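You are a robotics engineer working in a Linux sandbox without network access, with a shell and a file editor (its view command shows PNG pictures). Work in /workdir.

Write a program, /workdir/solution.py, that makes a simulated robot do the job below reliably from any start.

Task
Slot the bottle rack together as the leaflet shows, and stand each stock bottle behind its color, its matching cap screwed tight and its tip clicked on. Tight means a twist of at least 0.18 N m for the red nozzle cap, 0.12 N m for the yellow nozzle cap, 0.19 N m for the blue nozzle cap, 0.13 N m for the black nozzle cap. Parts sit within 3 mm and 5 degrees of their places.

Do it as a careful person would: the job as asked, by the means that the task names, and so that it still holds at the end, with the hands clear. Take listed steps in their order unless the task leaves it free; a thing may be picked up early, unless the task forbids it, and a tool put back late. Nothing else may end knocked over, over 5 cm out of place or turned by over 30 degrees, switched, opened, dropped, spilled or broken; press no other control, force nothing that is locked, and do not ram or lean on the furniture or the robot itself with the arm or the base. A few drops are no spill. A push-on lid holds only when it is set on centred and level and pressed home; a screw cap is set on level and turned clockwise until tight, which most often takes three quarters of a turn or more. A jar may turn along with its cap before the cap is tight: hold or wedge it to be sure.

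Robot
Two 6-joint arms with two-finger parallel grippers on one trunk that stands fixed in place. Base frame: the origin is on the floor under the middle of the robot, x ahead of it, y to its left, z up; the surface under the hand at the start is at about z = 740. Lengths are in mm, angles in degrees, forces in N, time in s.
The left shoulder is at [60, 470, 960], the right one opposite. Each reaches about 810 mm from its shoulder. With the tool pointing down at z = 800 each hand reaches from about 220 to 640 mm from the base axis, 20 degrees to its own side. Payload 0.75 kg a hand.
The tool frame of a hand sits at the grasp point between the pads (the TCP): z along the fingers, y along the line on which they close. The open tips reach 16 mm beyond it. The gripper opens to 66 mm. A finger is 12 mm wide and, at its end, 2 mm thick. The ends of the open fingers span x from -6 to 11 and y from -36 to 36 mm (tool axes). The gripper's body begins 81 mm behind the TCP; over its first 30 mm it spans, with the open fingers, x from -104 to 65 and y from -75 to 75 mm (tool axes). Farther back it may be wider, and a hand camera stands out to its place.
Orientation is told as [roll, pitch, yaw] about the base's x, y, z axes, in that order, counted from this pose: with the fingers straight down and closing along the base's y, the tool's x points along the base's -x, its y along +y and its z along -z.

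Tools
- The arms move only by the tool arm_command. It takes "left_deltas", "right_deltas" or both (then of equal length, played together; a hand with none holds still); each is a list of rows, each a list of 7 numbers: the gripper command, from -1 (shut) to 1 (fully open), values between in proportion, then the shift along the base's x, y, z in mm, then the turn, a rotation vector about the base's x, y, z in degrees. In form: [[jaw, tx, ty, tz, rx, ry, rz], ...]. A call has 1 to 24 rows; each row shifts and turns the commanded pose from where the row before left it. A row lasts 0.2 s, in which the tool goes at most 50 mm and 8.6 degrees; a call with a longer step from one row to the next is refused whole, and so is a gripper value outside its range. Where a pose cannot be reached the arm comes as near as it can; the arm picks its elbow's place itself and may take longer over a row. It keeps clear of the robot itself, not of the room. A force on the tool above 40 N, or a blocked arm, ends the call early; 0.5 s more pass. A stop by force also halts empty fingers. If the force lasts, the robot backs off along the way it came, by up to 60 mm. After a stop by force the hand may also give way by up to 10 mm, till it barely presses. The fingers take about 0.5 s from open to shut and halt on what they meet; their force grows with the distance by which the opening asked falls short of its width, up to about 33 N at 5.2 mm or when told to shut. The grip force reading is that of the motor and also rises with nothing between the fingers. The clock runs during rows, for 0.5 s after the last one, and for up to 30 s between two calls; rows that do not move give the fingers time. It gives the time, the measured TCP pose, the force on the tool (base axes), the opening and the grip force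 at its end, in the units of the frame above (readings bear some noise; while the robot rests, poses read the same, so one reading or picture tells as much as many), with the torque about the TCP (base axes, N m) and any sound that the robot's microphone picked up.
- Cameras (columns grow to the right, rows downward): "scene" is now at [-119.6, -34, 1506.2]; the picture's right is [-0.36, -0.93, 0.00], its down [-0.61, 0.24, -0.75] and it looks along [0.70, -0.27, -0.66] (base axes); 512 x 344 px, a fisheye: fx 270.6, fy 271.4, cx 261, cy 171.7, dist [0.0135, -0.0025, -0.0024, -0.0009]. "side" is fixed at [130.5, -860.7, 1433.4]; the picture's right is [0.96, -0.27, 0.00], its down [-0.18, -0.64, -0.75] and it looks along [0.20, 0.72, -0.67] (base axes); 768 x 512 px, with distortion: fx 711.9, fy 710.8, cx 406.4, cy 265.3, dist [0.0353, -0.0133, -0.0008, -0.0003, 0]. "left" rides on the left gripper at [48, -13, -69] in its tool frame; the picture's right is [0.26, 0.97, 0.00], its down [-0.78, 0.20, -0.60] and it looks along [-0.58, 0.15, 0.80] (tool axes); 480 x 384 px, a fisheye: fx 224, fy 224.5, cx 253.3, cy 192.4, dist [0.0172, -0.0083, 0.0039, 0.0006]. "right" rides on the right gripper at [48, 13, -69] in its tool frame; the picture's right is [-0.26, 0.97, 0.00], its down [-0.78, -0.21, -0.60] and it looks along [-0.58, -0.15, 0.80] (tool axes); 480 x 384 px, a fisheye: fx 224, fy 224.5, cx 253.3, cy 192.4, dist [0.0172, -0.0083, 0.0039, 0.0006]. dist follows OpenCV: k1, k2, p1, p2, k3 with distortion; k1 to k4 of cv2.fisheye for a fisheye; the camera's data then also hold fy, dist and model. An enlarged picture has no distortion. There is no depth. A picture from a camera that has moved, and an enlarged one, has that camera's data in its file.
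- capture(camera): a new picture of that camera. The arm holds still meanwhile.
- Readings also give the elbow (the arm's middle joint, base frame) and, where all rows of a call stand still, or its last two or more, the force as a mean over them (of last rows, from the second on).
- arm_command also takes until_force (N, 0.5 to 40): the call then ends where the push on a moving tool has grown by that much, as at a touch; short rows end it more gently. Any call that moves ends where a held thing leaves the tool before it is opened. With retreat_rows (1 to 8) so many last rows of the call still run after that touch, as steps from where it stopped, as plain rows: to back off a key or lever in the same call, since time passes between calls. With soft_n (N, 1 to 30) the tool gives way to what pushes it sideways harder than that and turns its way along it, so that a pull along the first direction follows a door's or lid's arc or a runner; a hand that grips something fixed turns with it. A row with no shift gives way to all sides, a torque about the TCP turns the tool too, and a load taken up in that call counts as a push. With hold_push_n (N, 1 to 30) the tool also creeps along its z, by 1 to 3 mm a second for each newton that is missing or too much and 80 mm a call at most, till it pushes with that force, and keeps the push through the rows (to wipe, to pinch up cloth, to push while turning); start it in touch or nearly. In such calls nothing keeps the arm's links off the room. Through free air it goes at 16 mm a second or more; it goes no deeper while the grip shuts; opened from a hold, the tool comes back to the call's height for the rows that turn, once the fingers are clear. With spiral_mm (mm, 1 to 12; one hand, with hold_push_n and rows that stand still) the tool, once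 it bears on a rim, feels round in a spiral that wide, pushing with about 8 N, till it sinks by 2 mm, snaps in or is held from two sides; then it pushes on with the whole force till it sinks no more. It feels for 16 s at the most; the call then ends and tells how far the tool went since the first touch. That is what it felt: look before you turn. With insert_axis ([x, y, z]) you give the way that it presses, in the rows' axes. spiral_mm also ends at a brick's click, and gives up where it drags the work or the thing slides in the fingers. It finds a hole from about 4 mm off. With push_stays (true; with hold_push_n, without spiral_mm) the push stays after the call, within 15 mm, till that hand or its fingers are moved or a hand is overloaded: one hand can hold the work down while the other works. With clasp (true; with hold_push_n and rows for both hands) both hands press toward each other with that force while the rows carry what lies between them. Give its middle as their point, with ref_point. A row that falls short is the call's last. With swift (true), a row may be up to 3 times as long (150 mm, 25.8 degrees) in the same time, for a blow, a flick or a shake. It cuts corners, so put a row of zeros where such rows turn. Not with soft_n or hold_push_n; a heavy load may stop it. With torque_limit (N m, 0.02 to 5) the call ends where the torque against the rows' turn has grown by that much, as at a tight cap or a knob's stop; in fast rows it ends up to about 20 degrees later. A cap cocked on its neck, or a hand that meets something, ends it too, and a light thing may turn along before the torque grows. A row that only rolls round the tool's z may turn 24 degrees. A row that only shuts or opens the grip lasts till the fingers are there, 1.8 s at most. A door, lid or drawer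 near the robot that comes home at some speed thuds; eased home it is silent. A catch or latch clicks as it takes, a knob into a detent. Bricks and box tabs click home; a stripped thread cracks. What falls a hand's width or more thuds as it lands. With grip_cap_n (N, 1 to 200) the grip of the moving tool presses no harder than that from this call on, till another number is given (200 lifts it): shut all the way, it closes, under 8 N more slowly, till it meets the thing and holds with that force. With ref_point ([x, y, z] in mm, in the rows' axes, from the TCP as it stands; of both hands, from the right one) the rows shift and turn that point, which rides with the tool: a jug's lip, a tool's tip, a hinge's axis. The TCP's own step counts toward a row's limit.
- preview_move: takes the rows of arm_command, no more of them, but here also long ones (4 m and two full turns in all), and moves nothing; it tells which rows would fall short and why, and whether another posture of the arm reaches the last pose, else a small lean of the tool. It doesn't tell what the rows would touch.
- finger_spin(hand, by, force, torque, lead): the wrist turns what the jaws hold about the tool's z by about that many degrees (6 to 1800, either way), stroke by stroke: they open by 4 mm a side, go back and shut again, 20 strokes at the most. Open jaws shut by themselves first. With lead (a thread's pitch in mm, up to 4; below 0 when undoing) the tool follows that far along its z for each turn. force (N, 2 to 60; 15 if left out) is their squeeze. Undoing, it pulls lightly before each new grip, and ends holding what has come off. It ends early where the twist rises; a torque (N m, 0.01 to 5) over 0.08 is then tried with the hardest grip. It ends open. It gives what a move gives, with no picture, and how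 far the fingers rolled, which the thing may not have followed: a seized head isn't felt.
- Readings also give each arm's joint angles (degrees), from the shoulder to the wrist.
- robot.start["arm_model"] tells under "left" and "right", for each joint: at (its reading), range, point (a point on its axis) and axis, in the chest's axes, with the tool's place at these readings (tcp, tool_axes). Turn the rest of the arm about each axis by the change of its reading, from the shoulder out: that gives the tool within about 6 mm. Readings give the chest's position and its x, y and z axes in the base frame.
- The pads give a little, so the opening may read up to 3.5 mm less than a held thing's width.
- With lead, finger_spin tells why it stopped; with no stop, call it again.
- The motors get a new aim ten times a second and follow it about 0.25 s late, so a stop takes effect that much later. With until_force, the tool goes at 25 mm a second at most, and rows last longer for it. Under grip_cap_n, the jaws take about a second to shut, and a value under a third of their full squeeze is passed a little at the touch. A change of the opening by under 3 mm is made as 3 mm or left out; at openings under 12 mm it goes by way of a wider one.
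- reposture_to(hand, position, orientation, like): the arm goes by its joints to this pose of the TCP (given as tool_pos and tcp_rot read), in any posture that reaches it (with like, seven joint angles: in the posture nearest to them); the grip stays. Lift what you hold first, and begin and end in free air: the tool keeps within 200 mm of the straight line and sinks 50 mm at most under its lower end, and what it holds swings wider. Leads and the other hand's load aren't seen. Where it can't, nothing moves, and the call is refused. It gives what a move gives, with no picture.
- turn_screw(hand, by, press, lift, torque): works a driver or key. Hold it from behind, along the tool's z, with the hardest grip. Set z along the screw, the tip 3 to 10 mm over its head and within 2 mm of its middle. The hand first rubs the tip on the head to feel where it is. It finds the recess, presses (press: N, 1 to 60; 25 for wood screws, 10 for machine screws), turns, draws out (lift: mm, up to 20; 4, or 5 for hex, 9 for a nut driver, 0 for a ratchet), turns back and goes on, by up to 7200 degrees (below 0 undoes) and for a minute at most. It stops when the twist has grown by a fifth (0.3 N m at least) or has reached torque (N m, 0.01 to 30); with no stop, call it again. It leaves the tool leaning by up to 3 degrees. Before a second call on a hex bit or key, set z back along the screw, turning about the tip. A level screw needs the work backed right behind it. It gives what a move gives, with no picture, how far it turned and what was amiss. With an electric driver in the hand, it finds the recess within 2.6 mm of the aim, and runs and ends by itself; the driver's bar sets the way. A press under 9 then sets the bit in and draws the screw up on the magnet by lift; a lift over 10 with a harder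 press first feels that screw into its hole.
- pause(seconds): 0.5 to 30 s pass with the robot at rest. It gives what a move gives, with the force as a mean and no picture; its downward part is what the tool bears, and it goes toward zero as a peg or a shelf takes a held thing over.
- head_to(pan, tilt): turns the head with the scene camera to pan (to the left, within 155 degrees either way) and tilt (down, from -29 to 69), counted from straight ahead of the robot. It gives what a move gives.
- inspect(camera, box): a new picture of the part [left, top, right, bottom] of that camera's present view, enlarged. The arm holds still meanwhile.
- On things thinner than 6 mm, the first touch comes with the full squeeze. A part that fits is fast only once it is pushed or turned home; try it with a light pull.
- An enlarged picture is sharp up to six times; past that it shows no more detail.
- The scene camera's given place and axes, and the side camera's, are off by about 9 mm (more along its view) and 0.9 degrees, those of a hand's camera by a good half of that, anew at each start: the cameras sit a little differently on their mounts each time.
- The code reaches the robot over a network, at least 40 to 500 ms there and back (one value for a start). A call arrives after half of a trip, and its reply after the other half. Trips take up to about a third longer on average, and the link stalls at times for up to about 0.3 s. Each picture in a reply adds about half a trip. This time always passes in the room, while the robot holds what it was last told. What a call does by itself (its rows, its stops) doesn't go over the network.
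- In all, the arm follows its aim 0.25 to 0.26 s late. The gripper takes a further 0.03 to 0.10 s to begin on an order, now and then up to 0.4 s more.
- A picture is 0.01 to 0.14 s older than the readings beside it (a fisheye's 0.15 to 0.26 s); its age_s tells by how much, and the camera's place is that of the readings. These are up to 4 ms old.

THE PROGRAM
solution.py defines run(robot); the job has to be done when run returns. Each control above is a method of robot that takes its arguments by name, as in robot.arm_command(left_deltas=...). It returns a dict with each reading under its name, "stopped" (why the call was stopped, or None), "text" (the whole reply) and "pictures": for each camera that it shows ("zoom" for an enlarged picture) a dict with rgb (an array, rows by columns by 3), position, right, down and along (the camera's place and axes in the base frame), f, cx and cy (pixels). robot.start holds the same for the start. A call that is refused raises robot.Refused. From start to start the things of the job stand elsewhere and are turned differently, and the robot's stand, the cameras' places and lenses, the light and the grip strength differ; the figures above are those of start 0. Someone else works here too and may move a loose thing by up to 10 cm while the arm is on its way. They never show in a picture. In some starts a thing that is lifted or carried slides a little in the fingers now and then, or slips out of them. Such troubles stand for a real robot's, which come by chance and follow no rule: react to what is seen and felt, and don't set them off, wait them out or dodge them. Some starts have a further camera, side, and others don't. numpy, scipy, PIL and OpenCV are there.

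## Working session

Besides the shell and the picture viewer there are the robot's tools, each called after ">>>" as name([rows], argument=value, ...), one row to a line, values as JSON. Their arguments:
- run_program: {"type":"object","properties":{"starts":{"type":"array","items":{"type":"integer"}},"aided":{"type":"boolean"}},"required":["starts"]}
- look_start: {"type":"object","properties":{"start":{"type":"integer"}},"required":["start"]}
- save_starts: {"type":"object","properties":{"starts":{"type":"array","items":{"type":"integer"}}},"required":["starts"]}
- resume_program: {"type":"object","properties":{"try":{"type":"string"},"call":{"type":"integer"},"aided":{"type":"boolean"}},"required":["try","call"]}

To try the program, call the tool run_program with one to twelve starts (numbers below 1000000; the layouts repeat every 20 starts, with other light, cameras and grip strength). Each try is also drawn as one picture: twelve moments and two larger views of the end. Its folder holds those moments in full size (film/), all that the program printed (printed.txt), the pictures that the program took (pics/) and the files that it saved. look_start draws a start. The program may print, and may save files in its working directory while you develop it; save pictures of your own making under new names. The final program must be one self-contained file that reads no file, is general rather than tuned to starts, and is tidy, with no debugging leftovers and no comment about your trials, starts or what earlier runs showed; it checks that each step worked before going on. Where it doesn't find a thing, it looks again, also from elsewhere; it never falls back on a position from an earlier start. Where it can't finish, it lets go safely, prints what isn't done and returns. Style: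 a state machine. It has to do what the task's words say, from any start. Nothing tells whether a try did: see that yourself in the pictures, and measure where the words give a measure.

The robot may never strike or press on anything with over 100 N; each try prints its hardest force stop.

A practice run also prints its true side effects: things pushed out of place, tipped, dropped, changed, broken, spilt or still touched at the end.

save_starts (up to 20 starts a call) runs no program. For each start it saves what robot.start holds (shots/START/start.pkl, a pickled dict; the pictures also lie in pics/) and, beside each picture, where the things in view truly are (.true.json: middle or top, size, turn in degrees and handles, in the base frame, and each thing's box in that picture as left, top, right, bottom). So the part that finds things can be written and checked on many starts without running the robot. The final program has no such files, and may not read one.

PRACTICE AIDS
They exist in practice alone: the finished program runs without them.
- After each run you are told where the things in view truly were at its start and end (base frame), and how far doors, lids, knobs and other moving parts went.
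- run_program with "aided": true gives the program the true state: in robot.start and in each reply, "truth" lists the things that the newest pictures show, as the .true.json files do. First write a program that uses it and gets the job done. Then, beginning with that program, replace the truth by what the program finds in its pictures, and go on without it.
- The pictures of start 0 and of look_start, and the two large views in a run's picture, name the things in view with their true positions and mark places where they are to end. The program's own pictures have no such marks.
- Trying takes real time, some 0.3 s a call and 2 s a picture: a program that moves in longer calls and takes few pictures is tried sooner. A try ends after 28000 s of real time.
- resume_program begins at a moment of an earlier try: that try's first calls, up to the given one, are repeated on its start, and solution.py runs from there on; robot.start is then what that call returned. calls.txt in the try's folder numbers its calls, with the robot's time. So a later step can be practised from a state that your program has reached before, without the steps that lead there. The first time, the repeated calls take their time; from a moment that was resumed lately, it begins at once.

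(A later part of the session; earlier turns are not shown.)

```bash
cd /workdir && cat src/a_geom.py src/b_shapes.py
```

```text
import collections
import contextlib
import enum
import functools
import itertools
import math
import numpy as np
import cv2
from scipy.linalg import block_diag
from scipy.ndimage import median_filter
from scipy.spatial import ConvexHull
from scipy.spatial.transform import Rotation

DOWN = np.diag([-1.0, 1.0, -1.0])
UP = np.array([0.0, 0.0, 1.0])


def vec(*values):
    return np.array(values, float)


def unit(v):
    return np.asarray(v, float) / np.linalg.norm(v)


def turn(rotvec_deg):
    return cv2.Rodrigues(np.radians(np.asarray(rotvec_deg, float)))[0]


def rotvec(R):
    return Rotation.from_matrix(R).as_rotvec(degrees=True)


def rot_z(deg):
    c, s = math.cos(math.radians(deg)), math.sin(math.radians(deg))
    return np.array([[c, -s, 0], [s, c, 0], [0, 0, 1.0]])


def rot_y(deg):
    c, s = math.cos(math.radians(deg)), math.sin(math.radians(deg))
    return np.array([[c, 0, s], [0, 1.0, 0], [-s, 0, c]])


def rot_x(deg):
    c, s = math.cos(math.radians(deg)), math.sin(math.radians(deg))
    return np.array([[1.0, 0, 0], [0, c, -s], [0, s, c]])


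def pose(p=(0, 0, 0), R=None):
    T = np.eye(4)
    T[:3, 3] = p
    if R is not None:
        T[:3, :3] = R
    return T


def inv(T):
    return pose(-T[:3, :3].T @ T[:3, 3], T[:3, :3].T)


def apply(T, points):
    return np.asarray(points, float) @ T[:3, :3].T + T[:3, 3]


def shifted(T, d):
    return pose(T[:3, 3] + d, T[:3, :3])


def wrap(deg):
    return (deg + 180.0) % 360.0 - 180.0


def heading(v):
    return math.degrees(math.atan2(v[1], v[0]))


def angle_between(a, b):
    return math.degrees(math.acos(np.clip(unit(a) @ unit(b), -1, 1)))


def tool_rotation(yaw, lean=0.0):
    """Fingers down, leaning by `lean` toward the heading `yaw`; the camera trails that heading."""
    return rot_z(yaw) @ rot_y(-lean) @ DOWN


class Chain:
    """Kinematics of one arm: waist, shoulder, elbow and a spherical wrist."""

    def __init__(self, model, chest):
        used = [0, 1, 3, 4, 5, 6]
        point, axis = np.array(model["point"]), np.array(model["axis"])
        self.limits = np.array(model["range"])[used]
        self.shoulder = point[1] + chest
        self.side = math.copysign(1.0, axis[0][2])
        upper = point[3] - point[1]
        self.upper = np.linalg.norm(upper)
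        self.fore = np.linalg.norm(point[5] - point[3])
        self.hand = np.linalg.norm(np.array(model["tcp"]) - point[5])
        ahead = rot_z(self.side * model["at"][0])[:, 0]
        self.crook = math.degrees(math.atan2(upper @ ahead, upper[2])) - model["at"][1]

    def frames(self, q):
        """Elbow, wrist and tool pose at the joint angles q."""
        waist = rot_z(self.side * q[0])
        elbow = self.shoulder + waist @ rot_y(q[1] + self.crook)[:, 2] * self.upper
        fore = waist @ rot_y(q[1] + q[2])
        wrist = elbow + fore[:, 2] * self.fore
        R = fore @ rot_z(self.side * q[3]) @ rot_y(q[4]) @ rot_z(self.side * q[5])
        return elbow, wrist, pose(wrist + R[:, 2] * self.hand, R)

    def forward(self, q):
        return self.frames(q)[2]

    def solve(self, T, near=None):
        """Joint angles for the tool pose T, or None: elbow up, wrist bent as at `near` or else forward."""
        d = T[:3, 3] - T[:3, 2] * self.hand - self.shoulder
        r, span = math.hypot(d[0], d[1]), np.linalg.norm(d)
        bend = (span ** 2 - self.upper ** 2 - self.fore ** 2) / (2 * self.upper * self.fore)
        if abs(bend) >= 1:
            return None
        bend = math.acos(bend)
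        lift = math.atan2(r, d[2]) - math.atan2(self.fore * math.sin(bend), self.upper + self.fore * math.cos(bend))
        q = np.zeros(6)
        q[0] = self.side * heading(d)
        q[1] = math.degrees(lift) - self.crook
        q[2] = math.degrees(bend) + self.crook
        W = (rot_z(self.side * q[0]) @ rot_y(q[1] + q[2])).T @ T[:3, :3]
        q[3] = self.side * math.degrees(math.atan2(W[1, 2], W[0, 2]))
        q[4] = math.degrees(math.acos(np.clip(W[2, 2], -1, 1)))
        q[5] = self.side * math.degrees(math.atan2(W[2, 1], -W[2, 0]))
        if near is not None:
            if near[4] < 0:
                q[3:] = wrap(q[3] + 180), -q[4], q[5] + 180
            q[5] = near[5] + wrap(q[5] - near[5])
        return q

    def jacobian(self, q):
        """Tool shift (mm) and turn (degrees) for one degree of each joint."""
        T = self.forward(q)
        J = np.zeros((6, 6))
        for j in range(6):
            U = self.forward(q + 0.01 * np.eye(6)[j])
            J[:, j] = np.r_[U[:3, 3] - T[:3, 3], rotvec(U[:3, :3] @ T[:3, :3].T)] / 0.01
        return J


def read_pose(reply, hand):
    roll, pitch, yaw = reply[hand + "_tcp_rot"]
    return pose(reply[hand + "_tool_pos"], rot_z(yaw) @ rot_y(pitch) @ rot_x(roll) @ DOWN)


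def read_joints(reply, hand):
    return np.array(reply[hand + "_joint angles"], float)[[0, 1, 3, 4, 5, 6]]


def pose_angles(T):
    return Rotation.from_matrix(T[:3, :3] @ DOWN).as_euler("xyz", degrees=True)


# ---------------------------------------------------------------- solid models

PINE, WALNUT, RED, YELLOW, BLUE, BLACK, WHITE, TABLE, OPEN, SHEEN, MOTLEY = range(11)
COLORS = {"red": RED, "yellow": YELLOW, "blue": BLUE, "black": BLACK}


class Faceted:
    """A union of convex pieces, with the straight edges that a camera can follow. `blocks` are boxes
    that enclose it; `labels` are (left, right, bottom, top, material) on its face toward -y."""

    def __init__(self, material, pieces, edges, blocks=(), labels=(), step=2.0):
        self.material, self.blocks, self.labels = material, np.array(blocks, float), labels
        width = max(len(piece) for piece in pieces)
        self.planes = np.array([list(piece) + [piece[0]] * (width - len(piece)) for piece in pieces], np.float32)
        points, tangents = [], []
        for a, b in edges:
            a, b = vec(*a), vec(*b)
            n = max(1, int(np.linalg.norm(b - a) / step))
            points += [a + (b - a) * (i + 0.5) / n for i in range(n)]
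            tangents += [(b - a) / n] * n
        self.points, self.tangents = np.array(points), np.array(tangents)
        corners = np.array(edges, float).reshape(-1, 3)
        self.middle = (corners.min(0) + corners.max(0)) / 2
        self.radius = np.linalg.norm(corners - self.middle, axis=1).max() + 2

    def outline(self, eye):
        return self.points, self.tangents

    def cast(self, eye, rays):
        """Distance to the first hit, and its material and normal."""
        normals = self.planes[..., :3]
        slope = (rays.astype(np.float32) @ normals.reshape(-1, 3).T).reshape(len(rays), *normals.shape[:2])
        slope[np.abs(slope) < 1e-7] = 1e-7
        t = (self.planes[..., 3] - normals @ eye).astype(np.float32) / slope
        entries = np.where(slope < 0, t, -np.inf)
        enter = entries.max(2)
        leave = np.where(slope > 0, t, np.inf).min(2)
        enter = np.where((enter < leave) & (enter > 0), enter, np.inf)
        rows, piece = np.arange(len(rays)), enter.argmin(1)
        depth, normal = enter[rows, piece], normals[piece, entries[rows, piece].argmax(1)]
        material = np.full(len(rays), self.material)
        x, _, z = (eye + rays * np.minimum(depth, 1e4)[:, None]).T
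        for left, right, bottom, top, paint in self.labels:
            material[(normal[:, 1] < -0.9) & (left < x) & (x < right) & (bottom < z) & (z < top)] = paint
        if self.labels:
            material[(normal[:, 1] < -0.9) & (rays[:, 1] < 0.3)] = SHEEN
        return depth, material, normal

    def gap(self, points):
        """How far the points lie outside."""
        return box_gap(np.maximum(self.blocks[:, :1] - points, points - self.blocks[:, 1:]))


def box_gap(excess):
    return (np.linalg.norm(np.maximum(excess, 0), axis=-1) + np.minimum(excess.max(-1), 0)).min(0)


def box_planes(low, high):
    return [(*(-np.eye(3)[k]), -low[k]) for k in range(3)] + [(*np.eye(3)[k], high[k]) for k in range(3)]


def notched_plate(half, y, z, top=(), bottom=(), bevel=0.25):
    """Pieces and edges of a plate along x; each notch is (middle, width, depth)."""
    notches = sorted([(*n, True) for n in top] + [(*n, False) for n in bottom])
    pieces, start = [], -half
    for middle, width, depth, on_top in notches:
        pieces.append(box_planes((start, y[0], z[0]), (middle - width / 2, y[1], z[1])))
        low, high = (z[0], z[1] - depth) if on_top else (z[0] + depth, z[1])
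        pieces.append(box_planes((middle - width / 2 - 1, y[0], low), (middle + width / 2 + 1, y[1], high)))
        start = middle + width / 2
    pieces.append(box_planes((start, y[0], z[0]), (half, y[1], z[1])))
    end, z0, z1 = half - bevel, z[0] + bevel, z[1] - bevel
    ring = [(-end, z0)]
    for middle, width, depth in sorted(bottom):
        w = width / 2 + bevel
        ring += [(middle - w, z0), (middle - w, z0 + depth), (middle + w, z0 + depth), (middle + w, z0)]
    ring += [(end, z0), (end, z1)]
    for middle, width, depth in sorted(top, reverse=True):
        w = width / 2 + bevel
        ring += [(middle + w, z1), (middle + w, z1 - depth), (middle - w, z1 - depth), (middle - w, z1)]
    ring.append((-end, z1))
    faces = (y[0] + bevel, y[1] - bevel)
    edges = [((a[0], face, a[1]), (b[0], face, b[1])) for a, b in zip(ring, ring[1:] + ring[:1]) for face in faces]
    edges += [((x, faces[0], h), (x, faces[1], h)) for x, h in ring]
    return pieces, edges


class Turned:
    """A body of revolution about z. Each profile row is radius, height, the material up to
    the next row, and whether the circle there shows as an edge. `drums` (radius, top) enclose it."""

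    def __init__(self, material, profile, drums, step=1.0):
        self.material, self.drums, self.step = material, np.array(drums, float), step
        table = np.array(profile, float)
        self.r0, self.z0, self.r1, self.z1 = table[:-1, 0], table[:-1, 1], table[1:, 0], table[1:, 1]
        self.materials = table[:-1, 2].astype(int)
        self.middle = vec(0, 0, (table[:, 1].min() + table[:, 1].max()) / 2)
        self.radius = np.hypot(table[:, 0], table[:, 1] - self.middle[2]).max() + 2
        points, tangents, faces, drawn = [], [], [], []
        for k, (r, z, _, shows) in enumerate(profile[1:-1], 1):
            a = np.arange(0, 2 * math.pi, step / r)
            outward = np.c_[np.cos(a), np.sin(a), np.zeros(len(a))]
            points.append(r * outward + z * UP)
            tangents.append(np.cross(UP, outward) * step)
            faces.append([(self.z1[j] - self.z0[j]) * outward - (self.r1[j] - self.r0[j]) * UP for j in (k - 1, k)])
            drawn += [bool(shows)] * len(a)
        self.points, self.tangents, self.faces, self.drawn = np.vstack(points), np.vstack(tangents), np.hstack(faces), np.array(drawn)

    def outline(self, eye):
        use = self.drawn | ((self.faces * (eye - self.points)).sum(-1).prod(0) < 0)
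        points, tangents = [self.points[use]], [self.tangents[use]]
        bearing, distance = math.atan2(eye[1], eye[0]), math.hypot(eye[0], eye[1]) + 1e-9
        for r0, z0, r1, z1 in zip(self.r0, self.z0, self.r1, self.z1):
            if z1 - z0 < 0.5:
                continue
            grazing = (r0 + (r1 - r0) * (eye[2] - z0) / (z1 - z0)) / distance
            if abs(grazing) < 1:
                n = max(1, int(math.hypot(r1 - r0, z1 - z0) / self.step))
                for a in (bearing - math.acos(grazing), bearing + math.acos(grazing)):
                    low, high = vec(r0 * math.cos(a), r0 * math.sin(a), z0), vec(r1 * math.cos(a), r1 * math.sin(a), z1)
                    points.append(low + np.outer((np.arange(n) + 0.5) / n, high - low))
                    tangents.append(np.tile((high - low) / n, (n, 1)))
        return np.vstack(points), np.vstack(tangents)

    def cast(self, eye, rays):
        dr, dz = self.r1 - self.r0, self.z1 - self.z0
        dz = np.where(np.abs(dz) < 0.01, 0.01, dz)
        k = dr / dz
        base, rate = self.r0 + k * (eye[2] - self.z0), rays[:, 2:] * k
        a = (rays[:, :2] ** 2).sum(1)[:, None] - rate ** 2
        b = (rays[:, :2] @ eye[:2])[:, None] - rate * base
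        square = b * b - a * (eye[:2] @ eye[:2] - base ** 2)
        root = np.sqrt(np.maximum(square, 0))
        t = np.stack([-b - root, -b + root]) / np.where(np.abs(a) < 1e-12, 1e-12, a)
        share = (eye[2] + t * rays[:, 2:] - self.z0) / dz
        t = np.where((square > 0) & (share >= 0) & (share <= 1) & (t > 0), t, np.inf).min(0)
        part = t.argmin(1)
        t = t[np.arange(len(rays)), part]
        outward = eye[:2] + rays[:, :2] * np.where(np.isfinite(t), t, 0)[:, None]
        outward /= np.linalg.norm(outward, axis=1, keepdims=True) + 1e-9
        normal = np.c_[outward * dz[part, None], -dr[part]] / np.hypot(dr, dz)[part, None]
        return t, self.materials[part], normal

    def gap(self, points):
        height = np.maximum(points[:, 2] - self.drums[:, 1:], -points[:, 2])
        return box_gap(np.dstack([np.hypot(points[:, 0], points[:, 1]) - self.drums[:, :1], height]))


def hull_planes(points):
    return [(*row[:3], -row[3]) for row in np.unique(ConvexHull(points).equations.round(5), axis=0)]


@functools.lru_cache(maxsize=64)
def fingers_shape(opening, margin=0.0):
    """Both fingers in the tool's frame, fattened outward by `margin`."""
    pieces, edges = [], []
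    for side in (-1, 1):
        def section(back):
            inner = opening / 2 - 0.2 + 0.09 * back
            outer = inner + 1.15 + 0.303 * back
            near, far = 8.93 + 0.216 * back, -1.0 - 0.343 * back
            return [(x, side * y, FINGER_END - back) for x, y in ((near, inner), (far, inner), (far, outer), (near, outer))]

        end = section(0)
        knuckle = [(x, side * (opening / 2 + y), z) for y in (4.5, 27)
                   for x, z in ((18, -27), (30, -41), (33.5, -48), (30, -56), (24, -80), (-24, -80), (-24, -45))]
        for corners in (end + section(66), knuckle):
            pieces.append([(*p[:3], p[3] + (margin if p[1] * side > -0.9 else 0)) for p in hull_planes(corners)])
        edges += [(end[0], end[1]), (end[3], section(30)[3]), (end[1], section(52)[1])]
    shape = Faceted(BLACK, pieces, edges, step=1.0)
    shape.middle, shape.radius = vec(0, 0, -30), 200.0
    return shape


@functools.lru_cache(maxsize=64)
def hand_beads(opening):
    """Balls (x, y, z, radius) that fill the fingers, the gripper's body and the camera, in the tool's frame."""
    beads = []
    for back in (1, 6, 11, 17, 24, 32, 41, 51, 62):
        r = 0.6 + 0.15 * back
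        across = np.linspace(-1 - 0.343 * back + r, 8.9 + 0.216 * back - r, 3)
        beads += [(x, side * (opening / 2 + 0.09 * back + r), FINGER_END - back, r) for x in across for side in (-1, 1)]
    knuckles = ((8, -34), (22, -48), (0, -52), (-14, -54), (16, -68), (-14, -70))
    beads += [(x, side * (opening / 2 + 16), z, 12) for x, z in knuckles for side in (-1, 1)]
    beads += [(x, y, -88, 13) for x in (-14, 14) for y in np.linspace(-64, 64, 8)]
    beads += [(x, y, z, 16) for x, z in ((-52, -122), (-74, -118), (-95, -114)) for y in (-10, 10)]
    beads += [(x, 0, z, 14) for x, z in ((-35, -97), (-60, -97), (-90, -95))]
    beads += [(54, y, -77, 13) for y in (-15, 0, 15)]
    return np.array(beads + [(0, 0, z, 40) for z in (-120, -160, -200)], float)


FINGER_END, FINGER_MIDDLE = 16.0, 4.0
PITCH, SLOT, HALF_SPAN = 57.0, 6.8, 28.5
FLOOR_TOP, GROOVE_FLOOR, RACK_TOP = 12.0, 9.0, 62.0
STATIONS = [PITCH * k for k in range(-2, 3)]
CELLS = {name: PITCH * (k - 1.5) for k, name in enumerate(COLORS)}
DIVIDER_HEIGHT, RAIL_HEIGHT, BOTTLE_HEIGHT, CAP_HEIGHT, TIP_HEIGHT = 53.0, 50.0, 106.0, 33.5, 18.7


def rack_base_shape():
    floor = notched_plate(132, (-48, 48), (0, FLOOR_TOP), top=[(x, SLOT, FLOOR_TOP - GROOVE_FLOOR) for x in STATIONS])
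    wall = notched_plate(132, (HALF_SPAN - 3, HALF_SPAN + 3), (FLOOR_TOP, RACK_TOP), top=[(x, SLOT, 25.7) for x in STATIONS])
    blocks = [((-132, -48, 0), (132, 48, FLOOR_TOP)), ((-132, HALF_SPAN - 3, 0), (132, HALF_SPAN + 3, RACK_TOP))]
    return Faceted(PINE, floor[0] + wall[0], floor[1] + wall[1], blocks)


def divider_shape():
    pieces, edges = notched_plate(44, (-3, 3), (0, DIVIDER_HEIGHT), [(-HALF_SPAN, SLOT, 28)], [(HALF_SPAN, SLOT, 28.3)])
    return Faceted(WALNUT, pieces, edges, [((-44, -3, 0), (44, 3, DIVIDER_HEIGHT))], step=1.0)


def rail_shape():
    pieces, edges = notched_plate(132, (-3, 3), (0, RAIL_HEIGHT), bottom=[(x, SLOT, 24.5) for x in STATIONS])
    labels = [(-114, 114, 26.5, 47.5, WHITE)]
    for name, x in CELLS.items():
        labels += [(x - 25.5, x + 25.5, 28.5, 45.3, COLORS[name]), (x - 14.8, x + 14.8, 6, 20, COLORS[name])]
    for left, right, bottom, top, _ in labels[1:]:
        ring = [(left, -3, bottom), (right, -3, bottom), (right, -3, top), (left, -3, top)]
        edges += zip(ring, ring[1:] + ring[:1])
    return Faceted(PINE, pieces, edges, [((-132, -3, 0), (132, 3, RAIL_HEIGHT))], labels, step=1.5)


def bottle_shape(c):
    return Turned(c, [(0, 0, WHITE, 0), (21.5, 0, WHITE, 0), (23.4, 2, WHITE, 0), (23.4, 14, c, 1), (23.4, 79, WHITE, 1),
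                      (23.4, 84, WHITE, 0), (21.8, 87.5, WHITE, 0), (13, 93, WHITE, 0), (13, BOTTLE_HEIGHT, WHITE, 0),
                      (11.8, BOTTLE_HEIGHT, MOTLEY, 1), (11.8, 92, MOTLEY, 0), (0, 92, MOTLEY, 0)], [(23.4, 85), (20.5, 89), (13, BOTTLE_HEIGHT)])


def cap_shape(c):
    return Turned(c, [(0, 0, c, 0), (16.2, 0, c, 1), (16.2, 13, c, 1), (7.2, 13, c, 0), (4.6, 18.5, c, 0), (3, 18.5, c, 0),
                      (3, 27, c, 0), (1.7, CAP_HEIGHT, c, 1), (0, CAP_HEIGHT, c, 0)],
                  [(16.3, 13), (7, 18.5), (3, CAP_HEIGHT)], step=0.6)


def tip_shape(c):
    return Turned(c, [(0, 0, c, 0), (6.25, 0, c, 1), (6.25, 15, c, 0), (5.6, 17, c, 0), (4.2, TIP_HEIGHT - 0.2, c, 1),
                      (0, TIP_HEIGHT, c, 0)], [(6.25, TIP_HEIGHT)], step=0.5)


BASE, DIVIDER, RAIL = rack_base_shape(), divider_shape(), rail_shape()
PEG_RADIUS, PEG_HEIGHT = 2.5, 7.0
BOTTLE = {name: bottle_shape(c) for name, c in COLORS.items()}
CAP = {name: cap_shape(c) for name, c in COLORS.items()}
TIP = {name: tip_shape(c) for name, c in COLORS.items()}
```

```bash
cd /workdir && cat src/c_vision.py
```

```text
# ---------------------------------------------------------------- pictures

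class View:
    """One picture with its lens; T is the camera's place as the robot reports it."""

    def __init__(self, picture, cast=(0.0, 0.0)):
        self.rgb = np.ascontiguousarray(picture["rgb"])
        self.height, self.width = self.rgb.shape[:2]
        u, _, vt = np.linalg.svd(np.c_[picture["right"], picture["down"], picture["along"]])
        self.T = pose(picture["position"], u @ vt)
        self.focal = vec(picture["f"], picture.get("fy", picture["f"]))
        self.centre = vec(picture["cx"], picture["cy"])
        self.fisheye = picture.get("model") == "fisheye"
        self.dist = np.array(picture["dist"], float) if self.fisheye else None
        smooth = cv2.GaussianBlur(self.rgb.astype(np.float32), (0, 0), 0.6)
        red, green, blue = np.moveaxis(np.log(smooth + 8), 2, 0)
        light = (red + green + blue) / 3
        self.level = float(np.percentile(light[::3, ::3], 90))
        self.features = np.dstack([red - green - cast[0], blue - green - cast[1], light - self.level]).astype(np.float32)
        self.tones = smooth

    def bent(self, theta):
        s = theta * theta
        k = self.dist
        return theta * (1 + s * (k[0] + s * (k[1] + s * (k[2] + s * k[3]))))

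    def project(self, P):
        """Pixels of points given in the camera's frame."""
        if self.fisheye:
            r = np.hypot(P[..., 0], P[..., 1]) + 1e-9
            scale = self.bent(np.minimum(np.arctan2(r, P[..., 2]), 1.5)) / r
        else:
            scale = 1 / np.maximum(P[..., 2], 1e-3)
        return P[..., :2] * scale[..., None] * self.focal + self.centre

    def rays(self, uv):
        xy = (np.asarray(uv, float) - self.centre) / self.focal
        r = np.hypot(xy[..., 0], xy[..., 1]) + 1e-9
        theta = np.arctan(r)
        if self.fisheye:
            theta = r.copy()
            for _ in range(4):
                theta += r - self.bent(theta)
        return np.concatenate([xy * (np.sin(theta) / r)[..., None], np.cos(theta)[..., None]], -1)

    def shows(self, uv, margin=3):
        inside = (uv[..., 0] >= margin) & (uv[..., 0] < self.width - margin)
        inside &= (uv[..., 1] >= margin) & (uv[..., 1] < self.height - margin)
        if self.fisheye and self.width < 500:
            inside &= np.linalg.norm(uv - self.centre, axis=-1) < 228 - margin
        return inside

    def sample(self, image, uv):
        grid = uv.reshape(-1, uv.shape[-2], 2).astype(np.float32)
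        out = cv2.remap(image, grid[..., 0], grid[..., 1], cv2.INTER_LINEAR, borderMode=cv2.BORDER_REPLICATE)
        return out.reshape(*uv.shape[:-1], -1)

    @property
    def odds(self):
        if not hasattr(self, "_odds"):
            self._odds = material_odds(self.features, self.tones > 246)
        return self._odds

    def odds_at(self, uv, material):
        u = np.clip(np.rint(uv[..., 0]).astype(int), 0, self.width - 1)
        v = np.clip(np.rint(uv[..., 1]).astype(int), 0, self.height - 1)
        return self.odds[v, u, material]


# Mean and spread of each material in log(red/green), log(blue/green) and log brightness.
PALETTE = np.array([
    [0.20, -0.33, -0.30, 0.09, 0.13, 0.40],
    [0.30, -0.18, -1.10, 0.13, 0.10, 0.40],
    [1.15, 0.00, -0.95, 0.35, 0.18, 0.50],
    [0.20, -1.40, -0.70, 0.15, 0.50, 0.50],
    [-0.55, 0.70, -0.80, 0.25, 0.30, 0.50],
    [0.00, 0.00, -1.35, 0.075, 0.085, 0.55],
    [0.01, -0.02, -0.15, 0.04, 0.06, 0.35],
    [-0.08, 0.07, -0.35, 0.04, 0.05, 0.30]], np.float32)


def material_odds(features, burnt):
    """For each pixel, the chance of each material; a burnt-out channel gives only a bound."""
    out = np.empty(features.shape[:2] + (len(PALETTE),), np.float32)
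    glare = np.nonzero(burnt.any(-1))
    red, green, blue = burnt[glare].T
    may_be_higher, may_be_lower = np.c_[red, blue, red & False], np.c_[green, green, red | True]
    for k, row in enumerate(PALETTE):
        miss = (features - row[:3]) / row[3:]
        out[..., k] = (1 + (miss ** 2).sum(-1) / 6) ** -4.5 / row[3:].prod()
        miss = miss[glare]
        miss = np.where(np.where(miss < 0, may_be_higher, may_be_lower), 0.3 * miss, miss)
        out[..., k][glare] = (1 + (miss ** 2).sum(-1) / 6) ** -4.5 * (1.0 if k in (PINE, WHITE) else 0.1)
    return out / out.sum(-1, keepdims=True)


def colour_cast(picture):
    """The camera's tint, taken from the bright, nearly grey pixels."""
    view = View(picture)
    a, b, light = view.features[view.tones.max(-1) < 250].T
    bright = light > np.percentile(light, 80)
    tint = vec(0.03, -0.05)
    for reach in (0.2, 0.12, 0.06):
        grey = bright & (np.hypot(a - tint[0], b - tint[1]) < reach)
        if grey.sum() > 50:
            tint = vec(np.median(a[grey]), np.median(b[grey]))
    return tint


# ---------------------------------------------------------------- fitting models to pictures

class Body:
    """Rigidly joined shapes at the pose T. `spread` is the doubt about that pose, in mm and
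    degrees along the base axes, or None for a body that only hides others."""

    def __init__(self, parts, T, spread=None, rides=False):
        self.parts = parts if isinstance(parts, list) else [(parts, np.eye(4))]
        self.T, self.rides = T.copy(), rides
        self.spread = None if spread is None else np.array(spread, float)
        self.seen, self.agreement, self.doubt = 0, 0.0, None


def trace(bodies, eye, rays):
    """Distance, material, normal and body index of what each ray meets first."""
    depth, material = np.full(len(rays), np.inf), np.full(len(rays), OPEN)
    normal, owner = np.zeros((len(rays), 3)), np.full(len(rays), -1)
    for index, body in enumerate(bodies):
        for shape, place in body.parts:
            T = body.T @ place
            to_middle = apply(T, shape.middle) - eye
            gap = to_middle @ to_middle - shape.radius ** 2
            near = np.flatnonzero(rays @ to_middle > math.sqrt(gap)) if gap > 0 else np.arange(len(rays))
            if len(near):
                t, m, n = shape.cast(apply(inv(T), eye), rays[near] @ T[:3, :3])
                first = t < depth[near]
                hit = near[first]
                depth[hit], material[hit], normal[hit], owner[hit] = t[first], m[first], n[first] @ T[:3, :3].T, index
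    return depth, material, normal, owner


def visible_edges(view, camera, bodies, index, spacing=4.0, most=700):
    """Points of a body's edges that the view shows, with the materials on their two sides."""
    body, eye, to_camera = bodies[index], camera[:3, 3], inv(camera)
    points, tangents = [], []
    for shape, place in body.parts:
        T = body.T @ place
        p, t = shape.outline(apply(inv(T), eye))
        points.append(apply(T, p))
        tangents.append(t @ T[:3, :3].T)
    P, tangent = np.vstack(points), np.vstack(tangents)
    local = apply(to_camera, P)
    uv = view.project(local)
    along = view.project(apply(to_camera, P + tangent)) - uv
    length = np.linalg.norm(along, axis=1) + 1e-9
    share = np.minimum(length / spacing, 1) * view.shows(uv) * (local[:, 2] > 5)
    share *= min(1, 2 * most / max(share.sum(), 1))
    keep = np.flatnonzero(np.diff(np.floor(np.r_[0, np.cumsum(share)])) > 0)
    P, uv = P[keep], uv[keep]
    across = np.c_[-along[keep, 1], along[keep, 0]] / length[keep, None]
    distance = np.linalg.norm(P - eye, axis=1)
    reach = np.maximum(1.3, 0.75 * view.focal[0] / distance)[:, None]
    rays = view.rays(np.vstack([uv - reach * across, uv + reach * across])) @ camera[:3, :3].T
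    depth, material, normal, owner = (a.reshape(2, len(P), *a.shape[1:]) for a in trace(bodies, eye, rays))
    facing = np.abs((normal * rays.reshape(2, len(P), 3)).sum(-1))
    rim = (facing < 0.35) & (owner[::-1] != index)
    on_body = (owner == index) & (np.abs(depth - distance) < np.where(rim, 25, 12))
    clear = (depth > distance - 1.5) | (on_body & (rim | (depth > distance - 6)))
    painted = (owner == index).all(0) & (facing < 0.3).any(0)
    crease = ((material[0] != material[1]) & ~painted) | ((normal[0] * normal[1]).sum(-1) < 0.6)
    ends = rays.reshape(2, len(P), 3) * np.minimum(depth, 1e4)[..., None]
    crease |= (np.abs(((ends[0] - ends[1]) * normal).sum(-1)) > 1.5).any(0)
    glancing = (material == SHEEN) | ((material == WALNUT) & (facing < 0.22))
    material[glancing] = SHEEN
    material[(material == BLACK) & (normal[..., 2] > 0.98)] = MOTLEY
    good = (on_body & ~glancing).any(0) & clear.all(0) & crease
    low, high = np.sort(material[:, good], axis=0)
    faint = (low >= WHITE) & ((high != MOTLEY) | (low != WHITE))
    return {"local": apply(inv(body.T), P[good]), "across": across[good], "material": material[:, good],
            "rise": normal[1, good, 2] - normal[0, good, 2], "say": np.where(faint, 0.15, 1.0)}


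def edge_evidence(view, uv, edges, reach):
    """How much each offset along the normals looks like the expected edge."""
    across, (left, right) = edges["across"], edges["material"]
    offsets = np.arange(-reach - 3, reach + 3.5)
    line = uv[:, None] + offsets[:, None] * across[:, None]
    sideways = across[:, None, ::-1] * (1, -1)
    tones = sum(view.sample(view.tones, line + k * sideways) for k in (-1, 0, 1)) / 3
    change = (tones[:, 4:-2] - tones[:, 2:-4]) / ((tones[:, 5:-1] + tones[:, 1:-5]) / 2 + 12)
    light = change.mean(-1)
    strength = np.sqrt(light ** 2 + 2.0 * ((change - light[..., None]) ** 2).sum(-1))
    steep = np.linalg.norm(tones[:, 4:-2] - tones[:, 2:-4], axis=-1)

    def fits(own, other):
        chance = view.odds_at(line, np.minimum(np.where(own == OPEN, other, own), TABLE)[:, None])
        anything = np.where(own == OPEN, other, own) >= SHEEN
        return np.where(anything[:, None], 0.7, np.where((own == OPEN)[:, None], 1 - chance, chance))

    before, after = fits(left, right), fits(right, left)
    sides = (0.06 + (before[:, :-6] + before[:, 1:-5]) / 2) * (0.06 + (after[:, 6:] + after[:, 5:-1]) / 2)
    same = (left == right)[:, None]
    wrong_way = same & (np.abs(edges["rise"]) > 0.6)[:, None] & (light * edges["rise"][:, None] < 0)
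    score = sides * np.where(wrong_way, 0.3, 1.0) * strength / (strength + 0.12) * np.where(same, 0.7, 1.0)
    peak = np.zeros_like(steep, bool)
    peak[:, 1:-1] = (steep[:, 1:-1] >= steep[:, :-2]) & (steep[:, 1:-1] > steep[:, 2:])
    peak &= (strength > 0.03) & view.shows(line[:, 3:-3], 2)
    curve = np.ones_like(steep)
    curve[:, 1:-1] = 2 * steep[:, 1:-1] - steep[:, :-2] - steep[:, 2:]
    place = offsets[3:-3] + np.gradient(steep, axis=1) / np.maximum(curve, 1e-6)
    return np.where(peak, score, 0.0), np.where(peak, place, 0.0)


def snugness(view, camera, bodies, index):
    """How finely a body's edges lie on those in the view, from 0 to 1."""
    edges = visible_edges(view, camera, bodies, index, spacing=1.5)
    if not len(edges["local"]):
        return 0.0
    score, place = edge_evidence(view, view.project(apply(inv(camera) @ bodies[index].T, edges["local"])), edges, 3)
    return float((np.exp(-0.5 * (place / 0.6) ** 2) * (score > 0.1)).max(1).mean())


def skew_rows(gradient, arm):
    """Derivative of gradient . dP for a shift (mm) and a turn (degrees) with lever `arm`."""
    return np.c_[gradient, np.radians(np.cross(arm, gradient))]


def nudged(T, step, pivot):
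    R = turn(step[3:])
    return pose(pivot + R @ (T[:3, 3] - pivot) + step[:3], R @ T[:3, :3])


def deviation(T, reference):
    return np.r_[T[:3, 3] - reference[:3, 3], rotvec(T[:3, :3] @ reference[:3, :3].T)]


def refine(views, camera, bodies, doubt=None, reaches=(8, 4, 2.5), anchors=None, noise=1.0):
    """Moves the camera and the free bodies until their edges lie on those in the views. `doubt` is the
    covariance of the camera, or of the camera and all free bodies. Returns the camera's pose and the
    new covariance of all of them; each free body gets its pose and a verdict."""
    free = [k for k, body in enumerate(bodies) if body.spread is not None]
    anchors = list(anchors or [camera] + [bodies[k].T for k in free])
    size = 6 * (len(free) + 1)
    prior = np.diag(np.concatenate([np.full(6, 1e-3)] + [bodies[k].spread for k in free]) ** 2)
    if doubt is not None:
        prior[:len(doubt), :len(doubt)] = doubt
    prior = np.linalg.inv(prior)
    normal = prior
    for reach in reaches:
        found = []
        for k in free:
            bodies[k].seen, bodies[k].agreement = 0, 0.0
        for view in views:
            zoom = max(1.0, view.focal[0] / 400) if len(views) > 1 else 1.0
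            for slot, k in enumerate(free, 1):
                edges = visible_edges(view, camera, bodies, k)
                if len(edges["local"]):
                    uv = view.project(apply(inv(camera) @ bodies[k].T, edges["local"]))
                    found.append((view, zoom, slot, edges, uv, *edge_evidence(view, uv, edges, math.ceil(reach * zoom) + 1)))
        for width in reach * vec(0.6, 0.45, 0.3, 0.25):
            normal = prior.copy()
            poses = [camera] + [bodies[k].T for k in free]
            offset = np.concatenate([deviation(T, anchor) for T, anchor in zip(poses, anchors)])
            pull = -prior @ offset
            verdicts = []
            for view, zoom, slot, edges, uv, score, place in found:
                body, across = bodies[free[slot - 1]], edges["across"]
                P = apply(body.T, edges["local"])
                local = apply(inv(camera), P)
                now = view.project(local)
                miss = place - ((now - uv) * across).sum(1)[:, None]
                weight = score * np.exp(-0.5 * (miss / (width * zoom)) ** 2)
                rows, best = np.arange(len(P)), weight.argmax(1)
                miss, trust = miss[rows, best], weight[rows, best] / (weight.sum(1) + 0.08)
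                agrees = (np.abs(miss) < 1.5 * zoom) & (score[rows, best] > 0.1)
                verdicts.append((body, np.maximum(edges["say"], agrees).sum(), agrees.sum()))
                gradient = np.stack([((view.project(local + 0.01 * e) - now) * across).sum(1) for e in np.eye(3)], 1)
                gradient = gradient @ camera[:3, :3].T / 0.01
                J = np.zeros((len(P), size))
                J[:, 6 * slot:6 * slot + 6] = skew_rows(gradient, P - body.T[:3, 3])
                if not body.rides:
                    J[:, :6] = -skew_rows(gradient, P - camera[:3, 3])
                w = trust / (noise * zoom * max(1.0, width)) ** 2
                normal += (J.T * w) @ J
                pull += (J.T * w) @ miss
            step = np.linalg.solve(normal, pull)
            for slot, k in enumerate(free, 1):
                bodies[k].T = nudged(bodies[k].T, step[6 * slot:6 * slot + 6], bodies[k].T[:3, 3])
            moved = nudged(camera, step[:6], camera[:3, 3])
            carry = moved @ inv(camera)
            for k, body in enumerate(bodies):
                if body.rides:
                    body.T = carry @ body.T
                    if k in free:
                        anchors[free.index(k) + 1] = carry @ anchors[free.index(k) + 1]
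            camera = moved
        for body, count, matched in verdicts:
            body.agreement = (body.agreement * body.seen + matched) / (body.seen + count)
            body.seen += count
    covariance = np.linalg.inv(normal)
    for slot, k in enumerate(free, 1):
        bodies[k].doubt = covariance[6 * slot:6 * slot + 6, 6 * slot:6 * slot + 6]
    return camera, covariance


def patches(view, camera, bodies, indices, count=260):
    """Points just inside the outlines of some bodies (sign 1) and just outside (sign -1)."""
    points, materials, signs = [], [], []
    for k in indices:
        edges = visible_edges(view, camera, bodies, k)
        P = apply(bodies[k].T, edges["local"])
        if not len(P):
            continue
        uv, distance = view.project(apply(inv(camera), P)), np.linalg.norm(P - camera[:3, 3], axis=1)
        scale = np.maximum(view.focal[0] / distance, 1.0)[:, None]
        for side in (-1, 1):
            for mm in (1.5, 5.0):
                rays = view.rays(uv + side * mm * scale * edges["across"]) @ camera[:3, :3].T
                depth, material, _, owner = trace(bodies, camera[:3, 3], rays)
                own = edges["material"][int(side < 0)]
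                inside = (owner == k) & (material < WHITE)
                outside = (owner < 0) & (own < WHITE)
                use = inside | outside
                points.append((camera[:3, 3] + rays * np.where(inside, depth, distance)[:, None])[use])
                materials.append(np.where(inside, material, own)[use])
                signs.append(np.where(inside, 1.0, -1.0)[use])
    if not points or not sum(map(len, points)):
        return np.zeros((0, 3)), np.zeros(0, int), np.zeros(0)
    points, materials, signs = np.vstack(points), np.concatenate(materials), np.concatenate(signs)
    keep = np.random.default_rng(0).permutation(len(points))[:count]
    return points[keep], materials[keep], signs[keep]


def search(view, camera, marks, pivot, doubt, rounds=5, tries=900):
    """The shift and turn about `pivot`, drawn from the covariance `doubt`, that best lays the
    marks on their colours; and the share of marks that then agree."""
    points, materials, signs = marks
    if len(points) < 8:
        return np.zeros(6), 0.0
    rng = np.random.default_rng(1)
    weights = np.where(signs > 0, 1 / max((signs > 0).sum(), 1), -1 / max((signs < 0).sum(), 1))
    root, inverse = np.linalg.cholesky(doubt), np.linalg.inv(doubt)
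    parents, scale = np.zeros((1, 6)), 1.0
    for _ in range(rounds):
        steps = parents[rng.integers(len(parents), size=tries)] + scale * rng.standard_normal((tries, 6)) @ root.T
        steps[:len(parents)] = parents
        R = Rotation.from_rotvec(steps[:, 3:], degrees=True).as_matrix()
        moved = (points - pivot) @ R.transpose(0, 2, 1) + (pivot + steps[:, None, :3] - camera[:3, 3])
        uv = view.project((moved @ camera[:3, :3]).astype(np.float32))
        agree = np.where(view.shows(uv, 0), view.odds_at(uv, materials), 0.3) @ weights
        order = np.argsort(-agree + 0.004 * ((steps @ inverse) * steps).sum(1))
        parents, scale = steps[order[:10]], scale * 0.45
    return parents[0], float(agree[order[0]])


def stencil(shape, T, eye):
    """Marks on the shape as seen from the eye and on a rim around it: points, materials, weights."""
    middle = apply(T, shape.middle)
    ahead = unit(middle - eye)
    right = unit(np.cross(ahead, UP + (1e-3, 0, 0)))
    axes = np.array([right, np.cross(ahead, right)])
    offsets = apply(T, shape.outline(apply(inv(T), eye))[0]) - eye
    flat = offsets @ axes.T * (np.linalg.norm(middle - eye) / np.maximum(offsets @ ahead, 20))[:, None]
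    step = max(1.5, math.sqrt(np.ptp(flat, axis=0).prod() / 400))
    grid = np.dstack(np.meshgrid(*[np.arange(low - 2.5 * step, high + 2.6 * step, step) for low, high in zip(flat.min(0), flat.max(0))]))
    beside = (middle + grid @ axes).reshape(-1, 3)
    rays = (beside - eye) / np.linalg.norm(beside - eye, axis=1, keepdims=True)
    depth, material, _ = shape.cast(apply(inv(T), eye), rays @ T[:3, :3])
    hit = np.isfinite(depth)
    rim = (cv2.dilate(hit.reshape(grid.shape[:2]).astype(np.uint8), np.ones((5, 5))).ravel() > 0) & ~hit
    rng = np.random.default_rng(0)
    on, off = rng.permutation(np.flatnonzero(hit & (material <= WHITE)))[:70], rng.permutation(np.flatnonzero(rim))[:50]
    points = np.vstack([eye + rays[on] * depth[on, None], beside[off]])
    weights = np.where(material[on] == WHITE, 0.4, 1.0)
    return (points, np.r_[material[on], np.full(len(off), shape.material)],
            np.r_[weights / max(weights.sum(), 1), np.full(len(off), -1 / max(len(off), 1))])


def hidden_by(view, camera, bodies, coarse=3):
    """The pixels that the bodies cover."""
    uv = np.dstack(np.meshgrid(np.arange(0, view.width, coarse), np.arange(0, view.height, coarse))) + (coarse - 1) / 2
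    depth = trace(bodies, camera[:3, 3], view.rays(uv.reshape(-1, 2)) @ camera[:3, :3].T)[0]
    mask = cv2.dilate(np.isfinite(depth).reshape(uv.shape[:2]).astype(np.uint8), np.ones((2, 2)), anchor=(0, 0))
    return np.kron(mask, np.ones((coarse, coarse), np.uint8))[:view.height, :view.width] > 0


def candidates(view, camera, shape, rest, spots, hidden, most):
    """The poses, of a shape that rests on the spots in any heading, that best match the colours."""
    eye, to_camera = camera[:3, 3], inv(camera).astype(np.float32)
    rng = np.random.default_rng(0)

    def chance(points, materials):
        uv = view.project(points.astype(np.float32) @ to_camera[:3, :3].T + to_camera[:3, 3])
        u, v = (np.clip(np.rint(uv[..., k]).astype(int), 0, size - 1) for k, size in enumerate((view.width, view.height)))
        return np.where(view.shows(uv, 0) & ~hidden[v, u], view.odds[v, u, materials], 0.12)

    def polished(spot, yaw):
        points, materials, weights = stencil(shape, pose(spot, rot_z(yaw)) @ rest, eye)
        best = np.zeros(3)
        for scale in (1.0, 0.5, 0.25):
            tries = np.vstack([best, best + scale * rng.standard_normal((90, 3)) * (stride, stride, 180 / turns * (turns > 1))])
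            flat = ((points - spot) @ (1, 1j, 0)) * np.exp(1j * np.radians(tries[:, 2:])) + tries[:, :1] + 1j * tries[:, 1:2]
            scores = chance(np.dstack([flat.real + spot[0], flat.imag + spot[1], points[:, 2] + 0 * flat.real]), materials) @ weights
            best = tries[scores.argmax()]
        return scores.max(), spot + (best[0], best[1], 0), yaw + best[2]

    def distinct(found, count):
        best = []
        for score, spot, yaw in sorted(found, key=lambda item: -item[0]):
            if len(best) < count and all(np.linalg.norm(spot - s) > 0.3 * shape.radius + 4 or abs(wrap(yaw - y)) > 100 for _, s, y in best):
                best.append((score, spot, yaw))
        return best

    stride = spot_stride(shape)
    probes = apply(rest, shape.middle + 0.7 * (shape.points[::len(shape.points) // 16] - shape.middle)) * (0.15, 0.15, 1)
    paints = {shape.material} | {label[4] for label in getattr(shape, "labels", ())[1:]}
    promise = sum(chance(spots[:, None] + probes, paint) - 0.12 * (paint != shape.material) for paint in paints).mean(1)
    spots = spots[promise > min(0.3, 0.6 * promise.max(initial=0) + 0.05) - 0.12 * (len(paints) - 1)]
    if not len(spots):
        return []
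    spots = spots[rng.permutation(len(spots))[:1500]]
    cells = np.floor(spots[:, :2] / (0.35 * np.linalg.norm(spots.mean(0) - eye)))
    turns = 1 if isinstance(shape, Turned) and rest[2, 2] > 0.99 else int(np.clip(shape.radius / 2, 16, 40))
    found = []
    for cell in np.unique(cells, axis=0):
        here = spots[(cells == cell).all(1)]
        for yaw in np.arange(turns) * 360 / turns:
            points, materials, weights = stencil(shape, pose(here.mean(0), rot_z(yaw)) @ rest, eye)
            scores = chance(here[:, None] + (points - here.mean(0)), materials) @ weights
            found += [(scores[k], here[k], yaw) for k in np.argsort(-scores)[:most] if scores[k] > 0.1]
    found = [polished(spot, yaw) for _, spot, yaw in distinct(found, 2 * most + 10)]
    return [pose(spot, rot_z(yaw)) @ rest for _, spot, yaw in distinct(found, most)]


def peg_beside(view, camera, body, floor, reach=24.0, cell=0.4):
    """The foot of a peg near the body, seen as a small pale blob with edges all round; or None."""
    steps = np.arange(-reach, reach, cell)
    x, y, _ = apply(body.T, body.parts[0][0].middle)
    grid = np.dstack([*np.meshgrid(x + steps, y + steps), np.full((len(steps), len(steps)), floor + 0.8 * PEG_HEIGHT)])
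    looks = view.sample(view.features, view.project(apply(inv(camera), grid)))
    rays = (grid - camera[:3, 3]).reshape(-1, 3)
    hidden = trace([body], camera[:3, 3], rays / np.linalg.norm(rays, axis=1, keepdims=True))[3].reshape(looks.shape[:2]) >= 0
    hidden |= (np.abs(looks - np.median(looks, axis=(0, 1))) > (0.25, 0.25, 1.0)).any(-1)
    room = cell * cv2.distanceTransform(np.uint8(~hidden), cv2.DIST_L2, 5)
    free = np.float32(room > 1.5)

    def around(image, mm):
        return cv2.GaussianBlur(image * free, (0, 0), mm / cell) / (cv2.GaussianBlur(free, (0, 0), mm / cell) + 0.1)

    u, v = (np.clip(slope - around(slope, 2.0), -0.08, 0.08) for slope in np.gradient(looks[..., 2], cell))
    uu, uv, vv = (around(product, 1.6) for product in (u * u, u * v, v * v))
    roundness = ((uu + vv) / 2 - np.hypot((uu - vv) / 2, uv)) * (room > 2)
    peak = grid[np.unravel_index(roundness.argmax(), roundness.shape)]
    blob = (roundness > 0.4 * roundness.max()) & (np.linalg.norm(grid - peak, axis=2) < 2.5 * PEG_RADIUS)
    return vec(*grid[blob].mean(0)[:2], floor) if roundness.max() > 0.035 ** 2 else None


def spot_stride(shape):
    return float(np.clip(shape.radius / 10, 2.5, 10.0))
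```

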